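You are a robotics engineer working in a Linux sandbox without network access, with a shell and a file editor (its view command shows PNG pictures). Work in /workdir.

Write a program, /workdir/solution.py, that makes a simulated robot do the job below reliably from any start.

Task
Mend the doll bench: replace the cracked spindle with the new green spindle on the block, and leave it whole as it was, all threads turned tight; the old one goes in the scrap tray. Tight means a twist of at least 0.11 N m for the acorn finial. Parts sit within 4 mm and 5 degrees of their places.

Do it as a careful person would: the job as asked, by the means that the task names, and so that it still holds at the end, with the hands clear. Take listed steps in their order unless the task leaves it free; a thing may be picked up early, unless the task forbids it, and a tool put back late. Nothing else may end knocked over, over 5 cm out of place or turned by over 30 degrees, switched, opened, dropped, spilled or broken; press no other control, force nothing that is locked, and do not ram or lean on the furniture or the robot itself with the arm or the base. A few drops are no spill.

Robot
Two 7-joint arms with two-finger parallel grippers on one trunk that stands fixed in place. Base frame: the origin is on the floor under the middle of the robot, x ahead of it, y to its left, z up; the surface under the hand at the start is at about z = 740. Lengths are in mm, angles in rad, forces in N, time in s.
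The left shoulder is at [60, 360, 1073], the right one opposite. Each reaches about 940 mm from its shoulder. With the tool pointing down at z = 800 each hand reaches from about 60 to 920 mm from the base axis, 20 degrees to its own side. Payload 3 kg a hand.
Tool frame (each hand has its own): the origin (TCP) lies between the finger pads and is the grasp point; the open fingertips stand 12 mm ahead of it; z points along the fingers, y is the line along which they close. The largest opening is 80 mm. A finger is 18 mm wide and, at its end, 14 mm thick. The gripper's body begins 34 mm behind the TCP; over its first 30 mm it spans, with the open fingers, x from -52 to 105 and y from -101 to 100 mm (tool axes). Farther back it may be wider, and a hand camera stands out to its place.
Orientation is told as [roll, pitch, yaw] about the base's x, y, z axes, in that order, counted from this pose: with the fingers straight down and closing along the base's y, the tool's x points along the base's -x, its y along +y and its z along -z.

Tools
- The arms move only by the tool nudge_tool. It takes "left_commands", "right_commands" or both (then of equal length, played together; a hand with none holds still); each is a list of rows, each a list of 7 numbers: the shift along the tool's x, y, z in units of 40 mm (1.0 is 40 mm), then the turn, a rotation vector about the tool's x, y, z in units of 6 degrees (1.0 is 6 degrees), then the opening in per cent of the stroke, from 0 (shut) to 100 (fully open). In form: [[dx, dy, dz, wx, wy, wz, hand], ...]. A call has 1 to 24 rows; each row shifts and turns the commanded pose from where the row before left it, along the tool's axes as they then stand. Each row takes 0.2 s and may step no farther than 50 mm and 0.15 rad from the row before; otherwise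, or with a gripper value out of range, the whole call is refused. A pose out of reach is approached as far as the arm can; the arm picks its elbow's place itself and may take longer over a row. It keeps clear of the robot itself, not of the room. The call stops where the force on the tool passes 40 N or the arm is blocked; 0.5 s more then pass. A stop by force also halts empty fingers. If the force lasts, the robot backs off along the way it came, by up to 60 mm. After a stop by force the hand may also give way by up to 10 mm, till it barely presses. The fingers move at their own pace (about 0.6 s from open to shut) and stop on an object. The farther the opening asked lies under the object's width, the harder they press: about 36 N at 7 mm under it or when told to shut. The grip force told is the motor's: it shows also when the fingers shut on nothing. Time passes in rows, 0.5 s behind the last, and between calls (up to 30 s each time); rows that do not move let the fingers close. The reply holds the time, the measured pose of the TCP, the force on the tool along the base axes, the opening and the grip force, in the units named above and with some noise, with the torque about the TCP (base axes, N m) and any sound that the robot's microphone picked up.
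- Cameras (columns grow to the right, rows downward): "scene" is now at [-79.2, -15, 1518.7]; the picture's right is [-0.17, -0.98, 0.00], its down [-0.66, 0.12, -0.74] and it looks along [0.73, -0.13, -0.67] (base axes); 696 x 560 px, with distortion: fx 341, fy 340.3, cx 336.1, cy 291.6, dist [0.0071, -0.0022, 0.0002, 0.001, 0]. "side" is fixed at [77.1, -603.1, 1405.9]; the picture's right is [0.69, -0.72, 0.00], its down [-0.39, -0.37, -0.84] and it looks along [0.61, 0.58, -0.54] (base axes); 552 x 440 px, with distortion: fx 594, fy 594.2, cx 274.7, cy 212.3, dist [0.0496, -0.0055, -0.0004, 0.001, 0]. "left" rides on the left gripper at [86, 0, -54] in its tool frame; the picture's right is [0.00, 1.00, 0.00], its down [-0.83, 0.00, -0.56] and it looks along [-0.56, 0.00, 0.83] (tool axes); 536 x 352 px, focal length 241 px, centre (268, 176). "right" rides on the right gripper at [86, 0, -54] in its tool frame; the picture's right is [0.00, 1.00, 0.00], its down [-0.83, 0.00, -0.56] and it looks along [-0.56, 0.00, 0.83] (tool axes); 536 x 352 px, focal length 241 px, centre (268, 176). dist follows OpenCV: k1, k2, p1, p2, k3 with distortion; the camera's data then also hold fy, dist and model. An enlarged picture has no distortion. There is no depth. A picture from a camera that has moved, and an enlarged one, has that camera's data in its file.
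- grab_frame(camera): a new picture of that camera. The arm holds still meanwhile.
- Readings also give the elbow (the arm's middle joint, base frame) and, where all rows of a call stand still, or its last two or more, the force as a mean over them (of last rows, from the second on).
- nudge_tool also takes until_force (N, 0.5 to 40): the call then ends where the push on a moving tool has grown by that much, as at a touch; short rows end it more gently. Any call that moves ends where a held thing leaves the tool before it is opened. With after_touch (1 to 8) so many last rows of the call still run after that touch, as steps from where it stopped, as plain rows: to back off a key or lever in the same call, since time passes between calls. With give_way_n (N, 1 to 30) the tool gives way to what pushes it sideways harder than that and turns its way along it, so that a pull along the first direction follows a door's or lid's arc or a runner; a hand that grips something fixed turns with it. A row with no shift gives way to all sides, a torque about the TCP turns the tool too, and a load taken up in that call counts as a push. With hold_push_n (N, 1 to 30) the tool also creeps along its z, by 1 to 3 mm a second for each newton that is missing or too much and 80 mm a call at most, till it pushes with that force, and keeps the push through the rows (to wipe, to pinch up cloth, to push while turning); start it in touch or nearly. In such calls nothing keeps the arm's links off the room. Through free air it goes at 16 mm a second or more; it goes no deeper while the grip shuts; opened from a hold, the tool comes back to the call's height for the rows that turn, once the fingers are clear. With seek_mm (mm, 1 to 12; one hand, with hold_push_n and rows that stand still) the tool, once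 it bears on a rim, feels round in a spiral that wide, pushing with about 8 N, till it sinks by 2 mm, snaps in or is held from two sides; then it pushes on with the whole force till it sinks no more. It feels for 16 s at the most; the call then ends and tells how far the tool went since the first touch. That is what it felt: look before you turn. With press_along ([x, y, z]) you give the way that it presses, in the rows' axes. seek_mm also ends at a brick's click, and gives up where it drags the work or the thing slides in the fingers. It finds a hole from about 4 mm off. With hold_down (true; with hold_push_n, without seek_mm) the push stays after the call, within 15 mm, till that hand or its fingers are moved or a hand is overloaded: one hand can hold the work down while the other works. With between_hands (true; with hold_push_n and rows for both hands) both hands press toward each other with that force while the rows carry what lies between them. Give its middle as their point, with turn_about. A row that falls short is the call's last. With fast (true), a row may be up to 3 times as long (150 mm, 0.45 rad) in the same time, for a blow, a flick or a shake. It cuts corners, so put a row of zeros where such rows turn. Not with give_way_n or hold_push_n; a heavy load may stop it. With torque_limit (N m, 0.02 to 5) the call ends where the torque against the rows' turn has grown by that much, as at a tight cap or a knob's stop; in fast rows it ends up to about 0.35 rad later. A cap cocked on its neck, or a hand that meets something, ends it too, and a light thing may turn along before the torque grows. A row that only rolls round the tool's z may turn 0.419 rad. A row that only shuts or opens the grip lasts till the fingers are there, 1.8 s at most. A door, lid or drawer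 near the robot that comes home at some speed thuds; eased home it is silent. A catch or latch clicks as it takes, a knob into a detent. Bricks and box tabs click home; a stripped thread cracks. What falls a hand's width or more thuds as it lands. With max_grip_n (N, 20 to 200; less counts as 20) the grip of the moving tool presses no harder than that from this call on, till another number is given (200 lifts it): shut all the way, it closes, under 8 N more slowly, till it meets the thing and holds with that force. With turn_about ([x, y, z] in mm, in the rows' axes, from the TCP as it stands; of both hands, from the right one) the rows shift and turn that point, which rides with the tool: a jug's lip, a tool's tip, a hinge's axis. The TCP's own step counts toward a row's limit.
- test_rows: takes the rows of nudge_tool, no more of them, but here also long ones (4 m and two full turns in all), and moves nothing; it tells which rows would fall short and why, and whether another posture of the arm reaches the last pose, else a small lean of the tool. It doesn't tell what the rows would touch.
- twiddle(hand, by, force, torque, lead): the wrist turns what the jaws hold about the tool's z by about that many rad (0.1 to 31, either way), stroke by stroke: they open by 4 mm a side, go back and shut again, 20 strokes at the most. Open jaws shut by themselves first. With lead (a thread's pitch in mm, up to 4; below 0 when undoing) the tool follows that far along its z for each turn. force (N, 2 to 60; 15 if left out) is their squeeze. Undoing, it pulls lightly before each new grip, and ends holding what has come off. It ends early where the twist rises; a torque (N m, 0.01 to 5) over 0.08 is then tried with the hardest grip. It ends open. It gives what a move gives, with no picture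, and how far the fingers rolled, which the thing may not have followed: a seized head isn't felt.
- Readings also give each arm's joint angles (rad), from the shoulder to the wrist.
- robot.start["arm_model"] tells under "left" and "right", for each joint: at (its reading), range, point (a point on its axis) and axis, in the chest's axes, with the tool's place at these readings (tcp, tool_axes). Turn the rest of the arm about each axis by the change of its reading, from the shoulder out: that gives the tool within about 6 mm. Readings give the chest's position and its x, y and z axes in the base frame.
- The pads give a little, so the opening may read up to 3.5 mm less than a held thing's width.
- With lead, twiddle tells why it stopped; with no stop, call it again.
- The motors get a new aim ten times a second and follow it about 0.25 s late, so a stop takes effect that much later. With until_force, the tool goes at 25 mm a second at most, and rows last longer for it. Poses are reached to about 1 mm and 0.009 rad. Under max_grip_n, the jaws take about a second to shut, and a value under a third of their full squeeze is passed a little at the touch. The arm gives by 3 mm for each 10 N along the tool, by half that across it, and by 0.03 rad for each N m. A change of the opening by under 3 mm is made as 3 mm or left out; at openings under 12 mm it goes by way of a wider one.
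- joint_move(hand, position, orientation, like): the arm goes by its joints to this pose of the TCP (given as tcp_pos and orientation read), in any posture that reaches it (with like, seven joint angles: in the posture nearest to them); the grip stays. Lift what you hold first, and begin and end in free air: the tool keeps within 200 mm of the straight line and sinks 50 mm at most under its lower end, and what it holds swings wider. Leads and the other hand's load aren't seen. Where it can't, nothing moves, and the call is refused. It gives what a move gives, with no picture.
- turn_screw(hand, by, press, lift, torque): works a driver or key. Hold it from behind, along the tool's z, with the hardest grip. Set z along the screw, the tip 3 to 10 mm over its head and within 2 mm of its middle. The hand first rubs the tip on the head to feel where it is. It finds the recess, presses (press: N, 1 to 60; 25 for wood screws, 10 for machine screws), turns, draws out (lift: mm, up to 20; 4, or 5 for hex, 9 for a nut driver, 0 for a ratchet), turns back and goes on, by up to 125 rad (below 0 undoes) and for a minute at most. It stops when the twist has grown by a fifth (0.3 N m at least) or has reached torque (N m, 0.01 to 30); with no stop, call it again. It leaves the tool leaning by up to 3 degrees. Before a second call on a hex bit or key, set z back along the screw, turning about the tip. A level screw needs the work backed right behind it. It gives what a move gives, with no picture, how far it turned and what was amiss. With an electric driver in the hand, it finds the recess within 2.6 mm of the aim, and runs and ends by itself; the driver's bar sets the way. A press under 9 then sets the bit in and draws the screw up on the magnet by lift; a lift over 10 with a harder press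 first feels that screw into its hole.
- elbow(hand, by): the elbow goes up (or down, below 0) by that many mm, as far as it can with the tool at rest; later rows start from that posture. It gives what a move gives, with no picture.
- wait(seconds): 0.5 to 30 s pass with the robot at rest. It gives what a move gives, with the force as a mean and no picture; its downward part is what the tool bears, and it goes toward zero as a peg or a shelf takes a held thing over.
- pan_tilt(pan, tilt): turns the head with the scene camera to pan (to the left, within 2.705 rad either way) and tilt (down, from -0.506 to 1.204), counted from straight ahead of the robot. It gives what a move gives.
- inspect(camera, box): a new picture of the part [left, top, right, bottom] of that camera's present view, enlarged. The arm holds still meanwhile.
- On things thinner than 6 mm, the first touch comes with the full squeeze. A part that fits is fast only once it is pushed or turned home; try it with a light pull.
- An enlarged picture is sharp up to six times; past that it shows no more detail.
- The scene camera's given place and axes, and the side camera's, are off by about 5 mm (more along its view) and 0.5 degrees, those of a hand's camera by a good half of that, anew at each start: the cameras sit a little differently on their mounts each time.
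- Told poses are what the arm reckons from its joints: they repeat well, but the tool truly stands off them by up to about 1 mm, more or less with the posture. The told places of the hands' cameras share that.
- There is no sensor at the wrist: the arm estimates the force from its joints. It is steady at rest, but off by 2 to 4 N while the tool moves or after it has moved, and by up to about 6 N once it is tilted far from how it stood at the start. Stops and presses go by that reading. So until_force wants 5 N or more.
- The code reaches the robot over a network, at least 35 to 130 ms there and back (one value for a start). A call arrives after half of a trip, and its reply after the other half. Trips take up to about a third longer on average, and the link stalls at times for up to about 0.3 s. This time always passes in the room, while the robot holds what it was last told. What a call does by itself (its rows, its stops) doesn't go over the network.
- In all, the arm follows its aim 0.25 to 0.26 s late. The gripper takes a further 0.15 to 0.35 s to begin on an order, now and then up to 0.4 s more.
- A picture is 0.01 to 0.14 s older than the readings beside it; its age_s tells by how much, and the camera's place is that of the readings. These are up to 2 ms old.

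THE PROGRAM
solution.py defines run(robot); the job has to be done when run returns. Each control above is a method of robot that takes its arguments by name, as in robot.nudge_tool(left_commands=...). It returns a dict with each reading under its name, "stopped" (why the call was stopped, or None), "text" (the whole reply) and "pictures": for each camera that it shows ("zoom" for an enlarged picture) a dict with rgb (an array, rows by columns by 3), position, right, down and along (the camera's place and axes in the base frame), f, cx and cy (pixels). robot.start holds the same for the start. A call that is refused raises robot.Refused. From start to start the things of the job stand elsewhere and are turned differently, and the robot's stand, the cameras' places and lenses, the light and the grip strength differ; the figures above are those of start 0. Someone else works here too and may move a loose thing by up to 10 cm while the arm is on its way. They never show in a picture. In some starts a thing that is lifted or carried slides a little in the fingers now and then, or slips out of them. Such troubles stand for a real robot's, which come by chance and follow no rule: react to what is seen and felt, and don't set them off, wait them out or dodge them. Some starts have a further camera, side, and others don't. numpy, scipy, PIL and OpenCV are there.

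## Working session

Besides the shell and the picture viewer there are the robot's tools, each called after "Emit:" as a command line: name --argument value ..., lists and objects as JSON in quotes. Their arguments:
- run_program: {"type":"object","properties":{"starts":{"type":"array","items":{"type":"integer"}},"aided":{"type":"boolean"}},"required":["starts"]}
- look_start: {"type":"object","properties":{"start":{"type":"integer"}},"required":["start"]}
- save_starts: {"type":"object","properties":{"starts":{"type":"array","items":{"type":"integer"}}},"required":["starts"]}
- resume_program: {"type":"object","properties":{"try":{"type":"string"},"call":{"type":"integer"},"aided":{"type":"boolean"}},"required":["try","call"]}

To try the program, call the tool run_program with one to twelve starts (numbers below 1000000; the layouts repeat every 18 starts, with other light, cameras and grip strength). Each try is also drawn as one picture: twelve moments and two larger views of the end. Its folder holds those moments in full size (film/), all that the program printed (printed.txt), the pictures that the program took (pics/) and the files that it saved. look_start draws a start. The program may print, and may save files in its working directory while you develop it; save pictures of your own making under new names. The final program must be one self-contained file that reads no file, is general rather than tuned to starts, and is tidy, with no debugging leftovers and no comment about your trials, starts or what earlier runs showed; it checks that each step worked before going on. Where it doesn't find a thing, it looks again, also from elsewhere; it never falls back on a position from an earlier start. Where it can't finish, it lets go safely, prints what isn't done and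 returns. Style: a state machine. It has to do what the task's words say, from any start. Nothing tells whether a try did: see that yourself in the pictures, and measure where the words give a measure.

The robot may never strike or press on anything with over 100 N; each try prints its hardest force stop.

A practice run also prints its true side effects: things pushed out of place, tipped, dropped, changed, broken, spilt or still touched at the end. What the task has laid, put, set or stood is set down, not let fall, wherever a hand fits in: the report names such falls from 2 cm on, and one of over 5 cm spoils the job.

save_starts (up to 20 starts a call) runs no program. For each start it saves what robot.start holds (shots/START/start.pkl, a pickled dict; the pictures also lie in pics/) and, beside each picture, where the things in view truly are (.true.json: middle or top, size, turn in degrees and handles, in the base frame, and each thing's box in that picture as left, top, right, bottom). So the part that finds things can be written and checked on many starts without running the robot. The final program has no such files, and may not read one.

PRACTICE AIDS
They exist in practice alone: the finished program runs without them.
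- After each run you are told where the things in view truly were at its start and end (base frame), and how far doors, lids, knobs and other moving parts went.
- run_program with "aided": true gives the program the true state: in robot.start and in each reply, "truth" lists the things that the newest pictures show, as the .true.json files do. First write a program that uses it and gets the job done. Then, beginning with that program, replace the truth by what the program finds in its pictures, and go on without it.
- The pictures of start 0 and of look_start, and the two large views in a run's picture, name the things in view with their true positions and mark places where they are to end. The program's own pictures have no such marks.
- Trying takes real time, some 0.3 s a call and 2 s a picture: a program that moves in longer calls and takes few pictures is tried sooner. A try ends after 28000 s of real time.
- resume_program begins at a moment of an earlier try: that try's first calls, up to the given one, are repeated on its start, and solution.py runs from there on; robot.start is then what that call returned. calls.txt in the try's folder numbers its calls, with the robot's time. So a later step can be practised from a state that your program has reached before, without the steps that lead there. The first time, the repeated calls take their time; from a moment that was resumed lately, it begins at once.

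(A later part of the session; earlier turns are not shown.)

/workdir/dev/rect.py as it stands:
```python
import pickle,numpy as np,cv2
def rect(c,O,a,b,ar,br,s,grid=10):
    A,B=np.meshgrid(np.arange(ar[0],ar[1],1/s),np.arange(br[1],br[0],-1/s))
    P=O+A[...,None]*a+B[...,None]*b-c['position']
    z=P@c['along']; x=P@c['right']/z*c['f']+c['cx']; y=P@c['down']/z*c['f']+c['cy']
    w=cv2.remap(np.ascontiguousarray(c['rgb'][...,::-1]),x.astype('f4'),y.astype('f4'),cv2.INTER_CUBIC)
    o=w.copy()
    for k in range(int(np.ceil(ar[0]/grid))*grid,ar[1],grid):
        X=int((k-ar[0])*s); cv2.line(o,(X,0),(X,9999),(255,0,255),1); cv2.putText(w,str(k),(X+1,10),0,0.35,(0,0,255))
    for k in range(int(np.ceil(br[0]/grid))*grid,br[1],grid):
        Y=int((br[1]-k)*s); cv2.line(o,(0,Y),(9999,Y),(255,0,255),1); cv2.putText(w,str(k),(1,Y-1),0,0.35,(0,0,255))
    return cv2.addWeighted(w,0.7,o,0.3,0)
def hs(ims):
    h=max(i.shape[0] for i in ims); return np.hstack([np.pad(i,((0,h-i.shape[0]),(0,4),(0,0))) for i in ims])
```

View /tmp/m1.png

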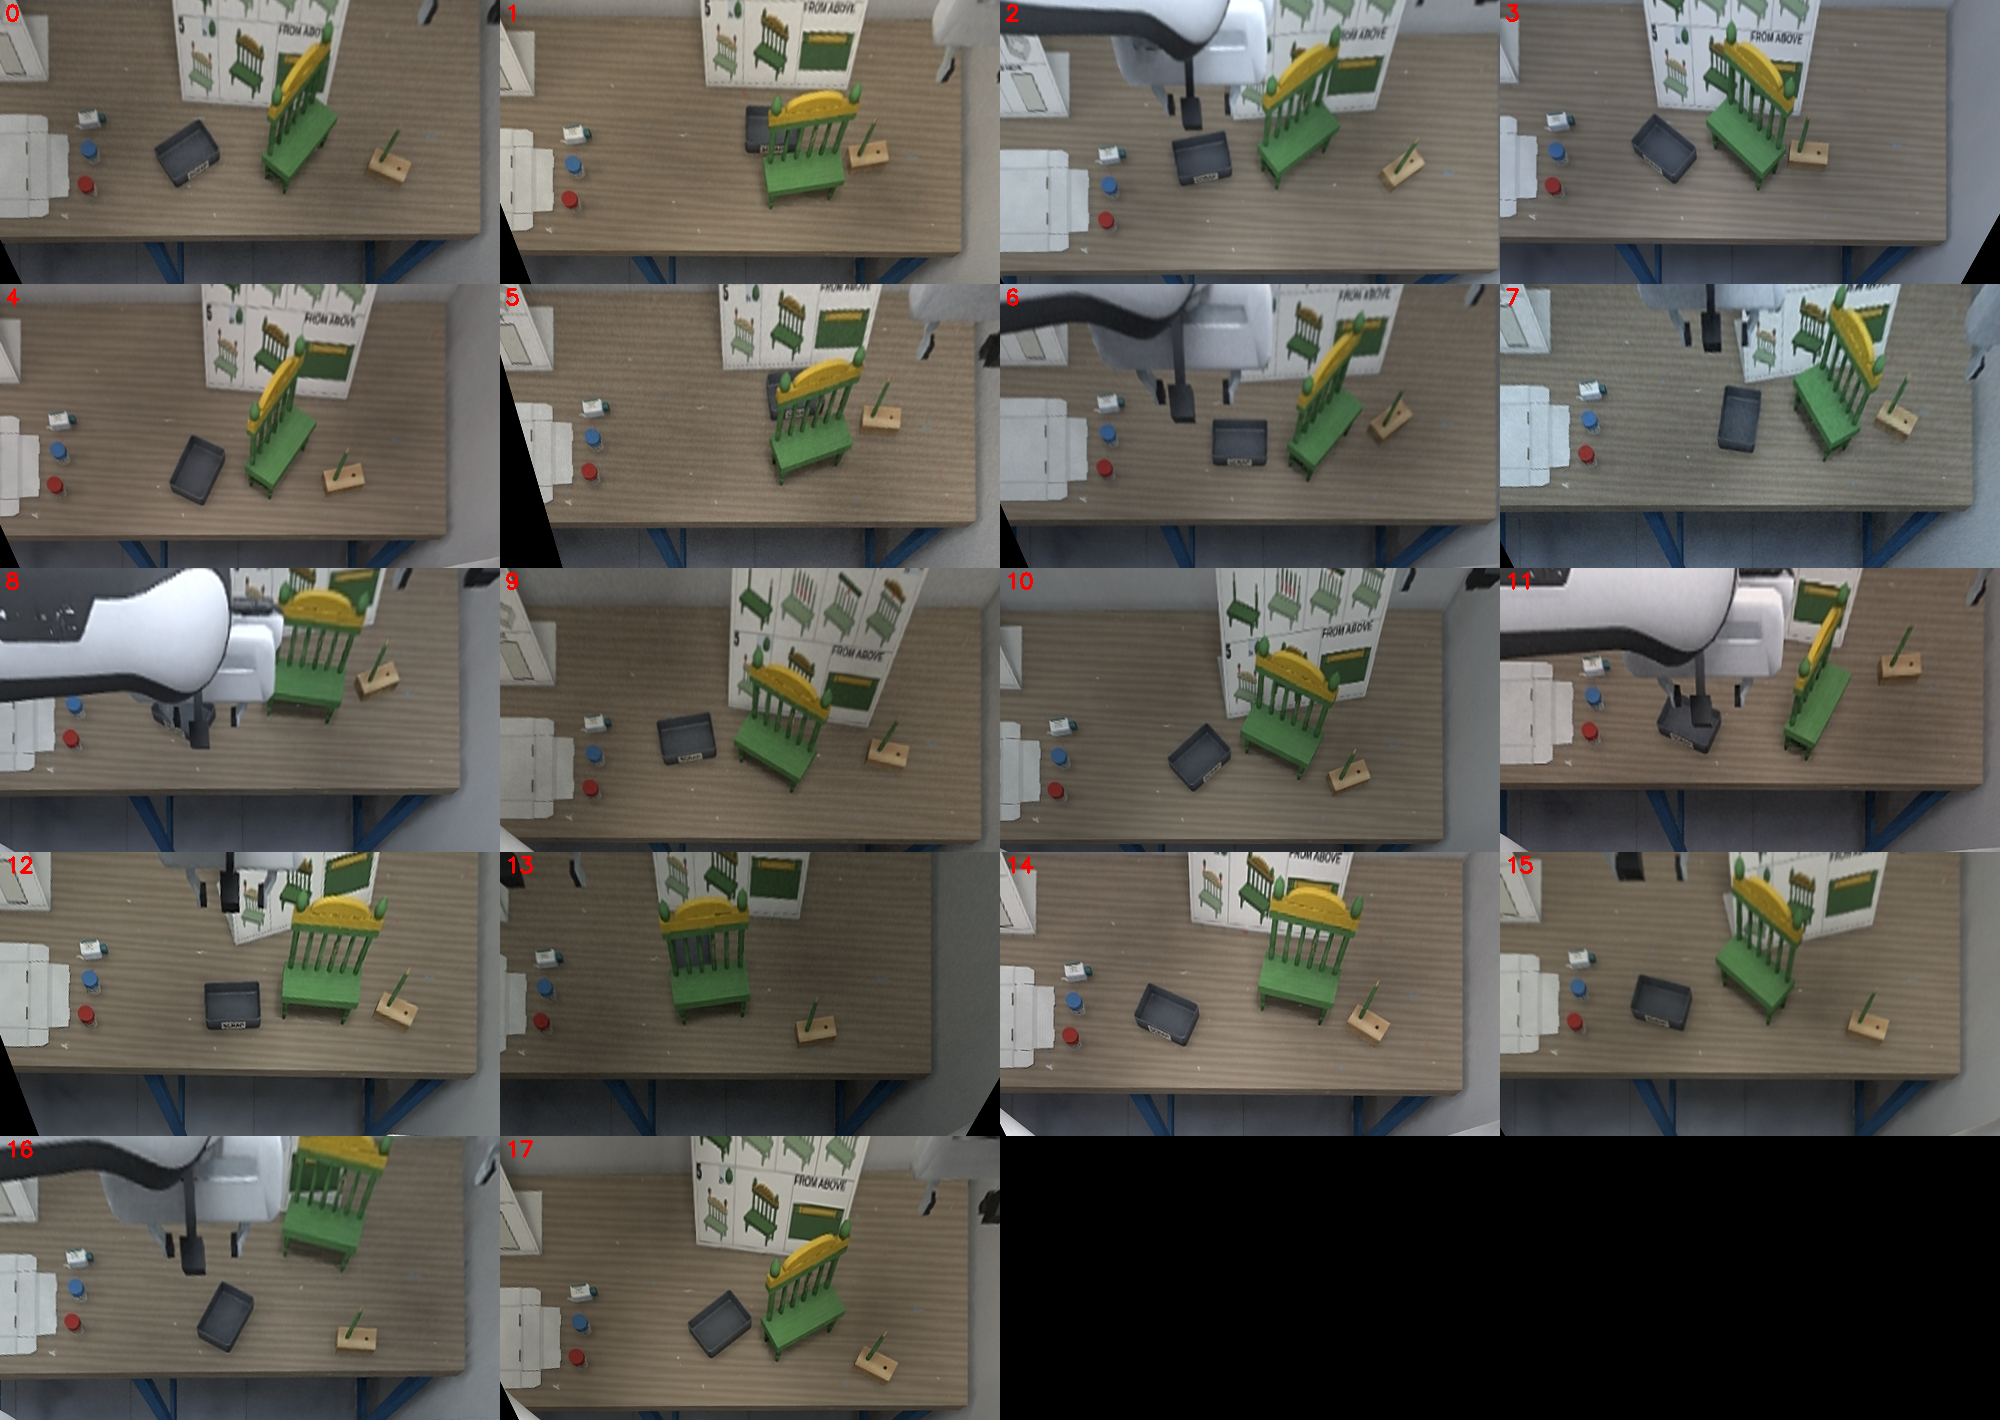

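```bash
cd /workdir; cat dev/e10.py; python3 - <<'E'
import pickle,numpy as np,cv2,sys
sys.path.insert(0,'dev')
from rect import *
st=pickle.load(open('shots/0/start.pkl','rb'))
np.set_printoptions(suppress=True,precision=3,linewidth=150)
for h in('left','right'):
    m=st['arm_model'][h]
    print(h,{k:(v if k!='joints' else '') for k,v in m.items()} if isinstance(m,dict) else m)
    if 'joints' in m:
        for j in m['joints']: print(j)
print({k:v for k,v in st['pictures']['scene'].items() if k!='rgb'})
print({k:v for k,v in st['pictures']['left'].items() if k!='rgb'})
import glob
print(glob.glob('runs/007_start8/*.pkl'),glob.glob('runs/012_start9/*.pkl'))
d=pickle.load(open('runs/007_start8/a.pkl','rb')); print({k:v for k,v in d.items() if k!='rgb'})
E
```

```text
def run(robot):
    b=Bot(robot); h='right'
    b.call('grab_frame',camera='right'); b.call('grab_frame',camera='scene')
    O,u,v,psi=frame(b); th=psi+np.pi
    C=O+17*u
    b.move(h,C+1000*Z,down(th),grip=35); b.move(h,C+892*Z); b.jaws(h,0,max_grip_n=200)
    for k,a in enumerate((30,-30,30,-30,0)): 
        b.move(h,C+(892+1.5*(k+1))*Z,down(th+D(a)))
    b.call('grab_frame',camera='scene'); b.show('seat','crack')
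    b.move(h,C+892*Z); b.jaws(h,35); b.move(h,C+1100*Z)
    b.call('grab_frame',camera='scene'); b.show('seat','crack')
    O,u,v,psi=frame(b); th=psi+np.pi; C=O+17*u
    P=O+0*u-28*v; az=psi+D(90); Rl=down(az,D(-60))
    b.move('left',P+950*Z-120*v,Rl,grip=30)
    b.move('left',P+845*Z-60*v); b.move('left',P+845*Z)
    b.shift('left',[0,0,-30],step=3,until_force=6)
    b.jaws('left',30,3,hold_push_n=28,hold_down=True,press_along=(Rl.T@-Z).tolist())
    b.log.append(str(b.last['left_joint angles']))
    b.move(h,C+1000*Z,down(th+D(35)),grip=30); b.move(h,C+892*Z,step=20); b.jaws(h,0)
    for k in range(9): b.shift(h,[0,0,2],still=2)
    b.call('grab_frame',camera='scene'); b.show('seat','crack')
    for k in range(11): b.shift(h,[0,0,-2.2],still=2)
    b.call('grab_frame',camera='scene'); b.show('seat','crack')
    for k in range(8): b.shift(h,[0,0,3],still=2)
    b.call('grab_frame',camera='scene'); b.show('seat','crack')
left {'at': [0.2515, -0.03386, 0.09093, 1.91655, 0.00279, 1.25926, 0.34034], 'range': [[-2.86234, 2.86234], [-1.72788, 1.72788], [-2.86234, 2.86234], [0.10472, 3.03687], [-2.86234, 2.86234], [-0.57596, 3.12414], [-3.64774, 2.07694]], 'point': [[60.0, 360.0, 0.0], [60.0, 360.0, 0.0], [49.6, 362.7, 315.8], [127.3, 335.0, 318.6], [495.4, 203.9, 279.3], [495.4, 203.9, 279.3], [578.3, 174.5, 172.2]], 'axis': [[0.0, 0.0, -1.0], [0.2489, 0.9685, 0.0], [0.0328, -0.0084, -0.9994], [0.3357, 0.942, 0.0031], [-0.8968, 0.3186, 0.3069], [0.3349, 0.9423, 0.0004], [0.0003, -0.0005, 1.0]], 'slides': [False, False, False, False, False, False, False], 'tcp': [578.3, 174.5, 72.2], 'tool_axes': [[-1.0, 0.0011, 0.0003], [0.0011, 1.0, 0.0005], [-0.0003, 0.0005, -1.0]]}
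right {'at': [0.01204, -0.49759, 0.07557, 2.32076, 0.03648, 1.3172, 0.06929], 'range': [[-2.86234, 2.86234], [-1.72788, 1.72788], [-2.86234, 2.86234], [0.10472, 3.03687], [-2.86234, 2.86234], [-0.57596, 3.12414], [-3.64774, 2.07694]], 'point': [[60.0, -360.0, 0.0], [60.0, -360.0, 0.0], [-90.8, -361.8, 277.7], [-18.6, -354.7, 317.0], [372.7, -324.5, 300.5], [372.7, -324.5, 300.5], [460.5, -318.5, 193.5]], 'axis': [[0.0, 0.0, 1.0], [-0.012, 0.9999, 0.0], [-0.4772, -0.0057, 0.8788], [-0.0784, 0.9963, -0.036], [0.9657, 0.0669, -0.2507], [-0.0693, 0.9976, -0.0008], [0.0002, -0.0007, -1.0]], 'slides': [False, False, False, False, False, False, False], 'tcp': [460.5, -318.6, 93.5], 'tool_axes': [[-1.0, -0.0001, -0.0002], [-0.0001, 1.0, -0.0007], [0.0002, -0.0007, -1.0]]}
{'position': array([ -79.2,  -15. , 1518.7]), 'right': array([-0.174, -0.985,  0.   ]), 'down': array([-0.661,  0.117, -0.741]), 'along': array([ 0.73 , -0.129, -0.671]), 'f': 341.0, 'cx': 336.1, 'cy': 291.6, 'fy': 340.3, 'dist': array([ 0.007, -0.002,  0.   ,  0.001,  0.   ]), 'model': 'radial', 'age_s': 0.039}
{'position': array([ 492.6,  174.5, 1198.7]), 'right': array([ 0.001,  1.   , -0.   ]), 'down': array([ 0.827, -0.001,  0.562]), 'along': array([ 0.562, -0.001, -0.827]), 'f': 241.3, 'cx': 268.0, 'cy': 176.0, 'age_s': 0.043}
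['runs/007_start8/c.pkl', 'runs/007_start8/a.pkl', 'runs/007_start8/b.pkl', 'runs/007_start8/f.pkl'] ['runs/012_start9/rail_up.pkl', 'runs/012_start9/acorn_parked-1.pkl', 'runs/012_start9/acorn_up-1.pkl', 'runs/012_start9/acorn_grip1.pkl', 'runs/012_start9/rail_pre.pkl', 'runs/012_start9/crest_pre.pkl', 'runs/012_start9/acorn_parked1.pkl', 'runs/012_start9/acorn_grip-1.pkl', 'runs/012_start9/crest_up.pkl', 'runs/012_start9/bare_top.pkl', 'runs/012_start9/over-1.pkl', 'runs/012_start9/crest_parked.pkl', 'runs/012_start9/over1.pkl', 'runs/012_start9/rail_parked.pkl', 'runs/012_start9/bare_zoom.pkl', 'runs/012_start9/acorn_up1.pkl']
{'position': array([ 434.6, -215.2,  934.1]), 'right': array([0.158, 0.987, 0.005]), 'down': array([ 0.004, -0.006,  1.   ]), 'along': array([ 0.987, -0.158, -0.005]), 'f': 1544.1, 'cx': 264.8, 'cy': 185.6, 'age_s': 0.044}
```

```bash
cd /workdir; python3 - <<'E'
import pickle,numpy as np,cv2,sys
sys.path.insert(0,'dev')
from rect import *
psi=np.radians(-99); u=np.array([np.cos(psi),np.sin(psi),0]); v=np.array([-u[1],u[0],0]); O=np.array([737,-203,0.])+32.5*v
ims=[]
for n in 'abcf':
    d=pickle.load(open(f'runs/007_start8/{n}.pkl','rb')); print(n,d['f'],d['position'],d['along'])
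d=pickle.load(open(f'runs/007_start8/f.pkl','rb'))
a=rect(d,O,u,np.array([0,0,1.]),(-110,110),(730,975),4)
d=pickle.load(open('runs/015_start9/sp_piv_up.pkl','rb')); p,R=d['pose']
e=R@np.array([np.sin(np.radians(83)),0,np.cos(np.radians(83))])
b=rect(d,p,R[:,1],e,(-20,20),(-25,100),8,5)
cv2.imwrite('/tmp/m1.png',hs([a,b]))
E
```

```text
a 1544.1 [ 434.6 -215.2  934.1] [ 0.9874 -0.1578 -0.0052]
b 420.4 [ 434.5 -215.1  934.2] [ 0.9875 -0.1574 -0.0055]
c 1196.1 [ 434.6 -215.   934.3] [ 0.9875 -0.1571 -0.0056]Traceback (most recent call last):
  File "<stdin>", line 7, in <module>
TypeError: tuple indices must be integers or slices, not str
```

View /tmp/m1.png

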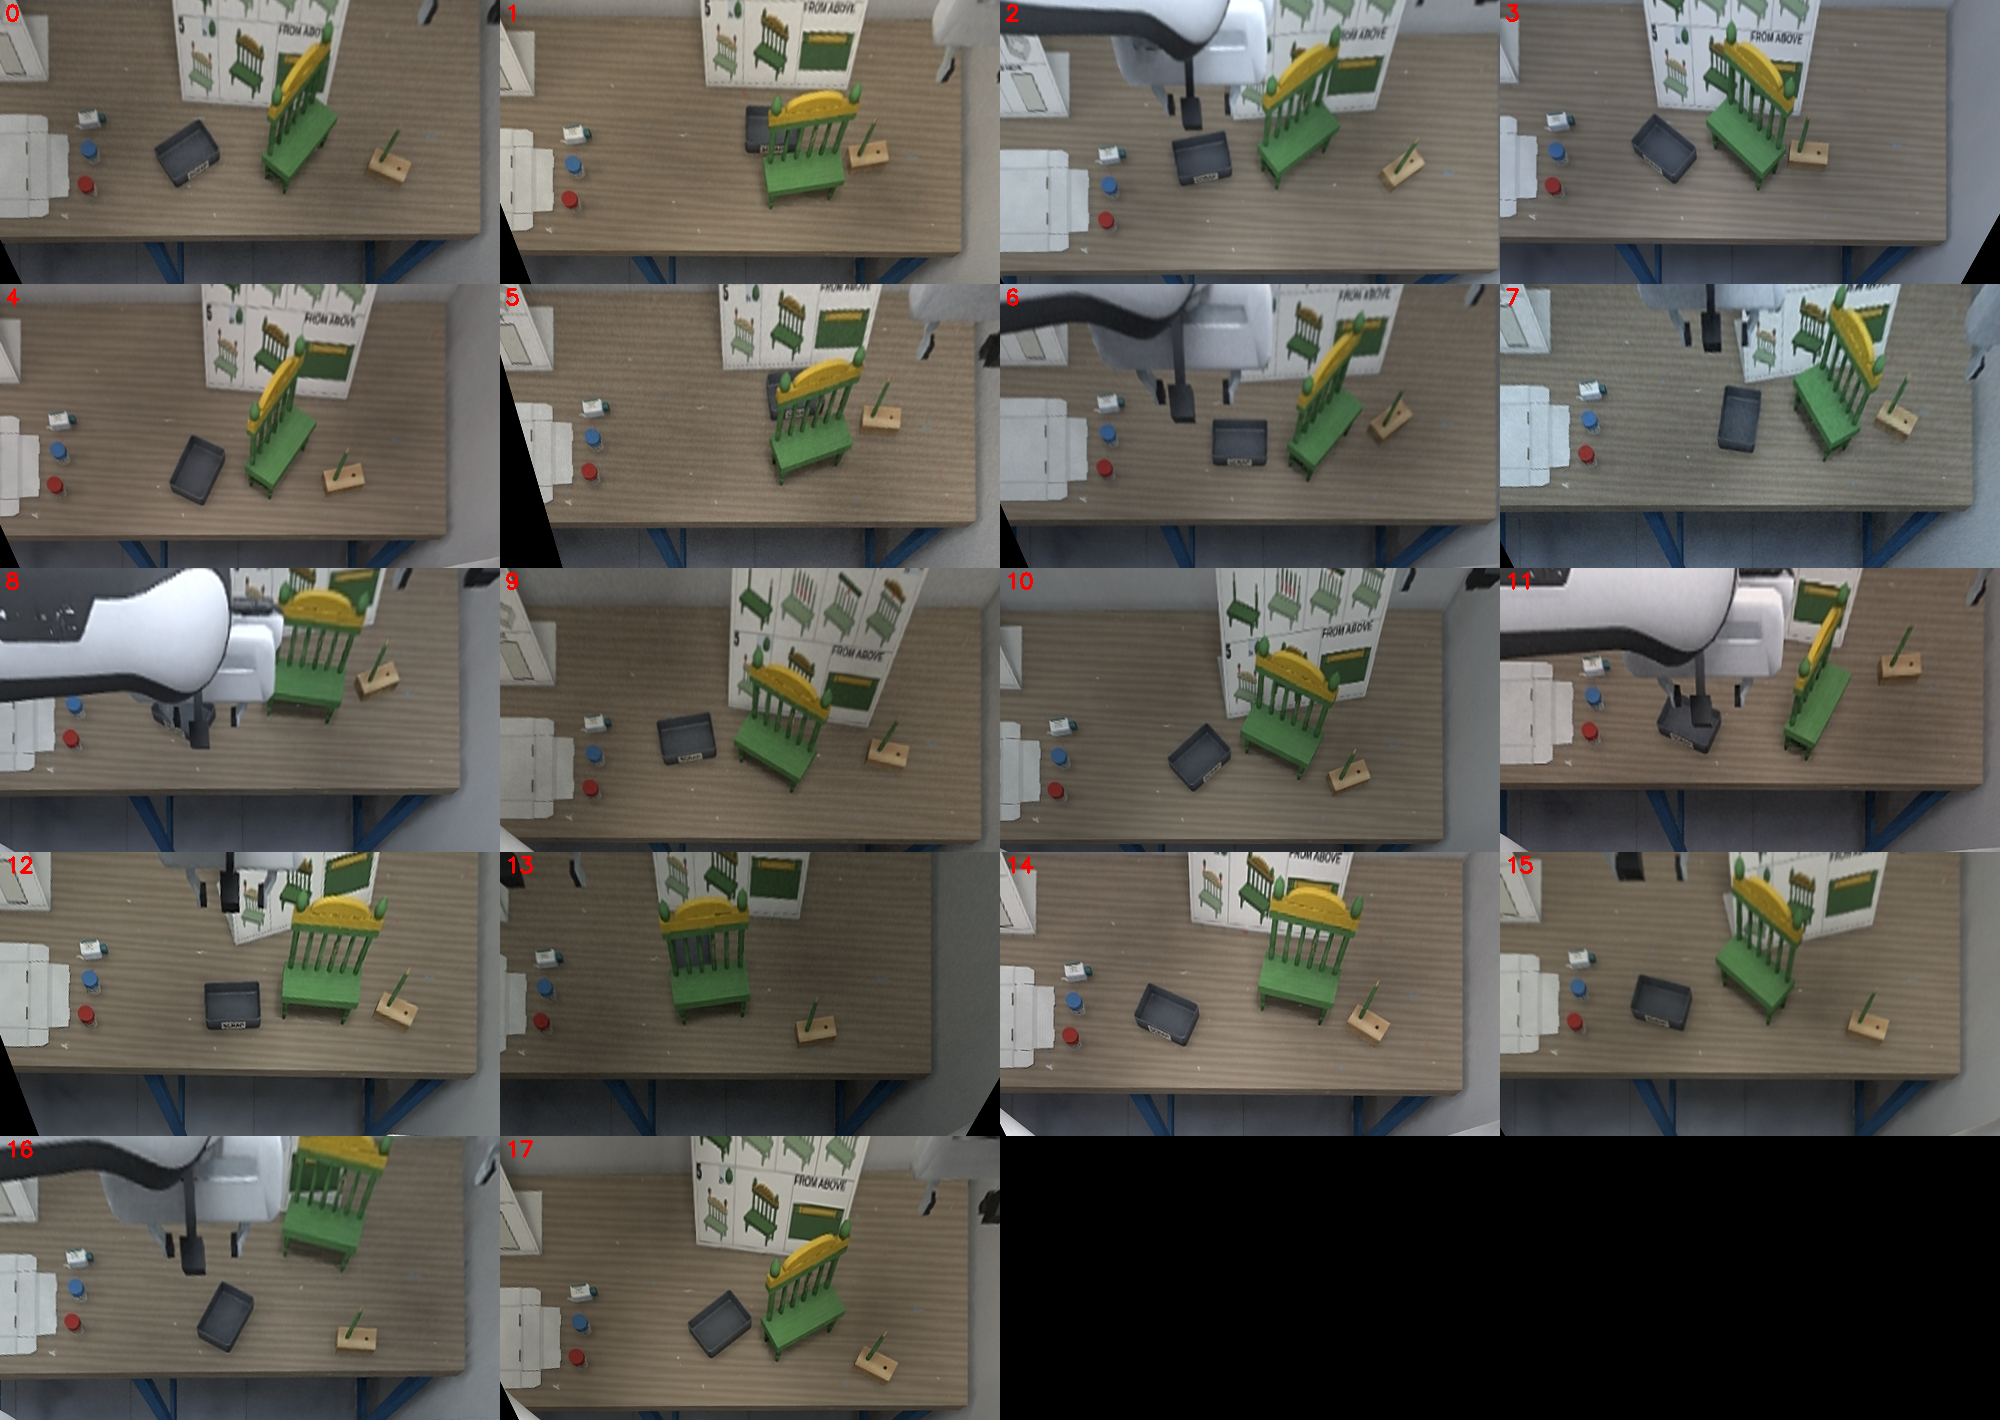

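```bash
cd /workdir; python3 - <<'E'
import pickle,numpy as np,cv2,sys
sys.path.insert(0,'dev')
from rect import *
O,u,v=pickle.load(open(f'runs/007_start8/f.pkl','rb'))[:3]
d=pickle.load(open(f'runs/007_start8/b.pkl','rb'))
a=rect(d,O,u,np.array([0,0,1.]),(-110,110),(730,975),4)
d=pickle.load(open(f'runs/007_start8/c.pkl','rb'))
c=rect(d,O,u,np.array([0,0,1.]),(0,110),(800,920),8,5)
d=pickle.load(open('runs/015_start9/sp_piv_up.pkl','rb')); p,R=d['pose']
e=R@np.array([np.sin(np.radians(83)),0,np.cos(np.radians(83))])
b=rect(d,p,R[:,1],e,(-15,15),(-25,100),8,5)
cv2.imwrite('/tmp/m3.png',hs([a,c,b]))
E
```

```text
(no output)
```

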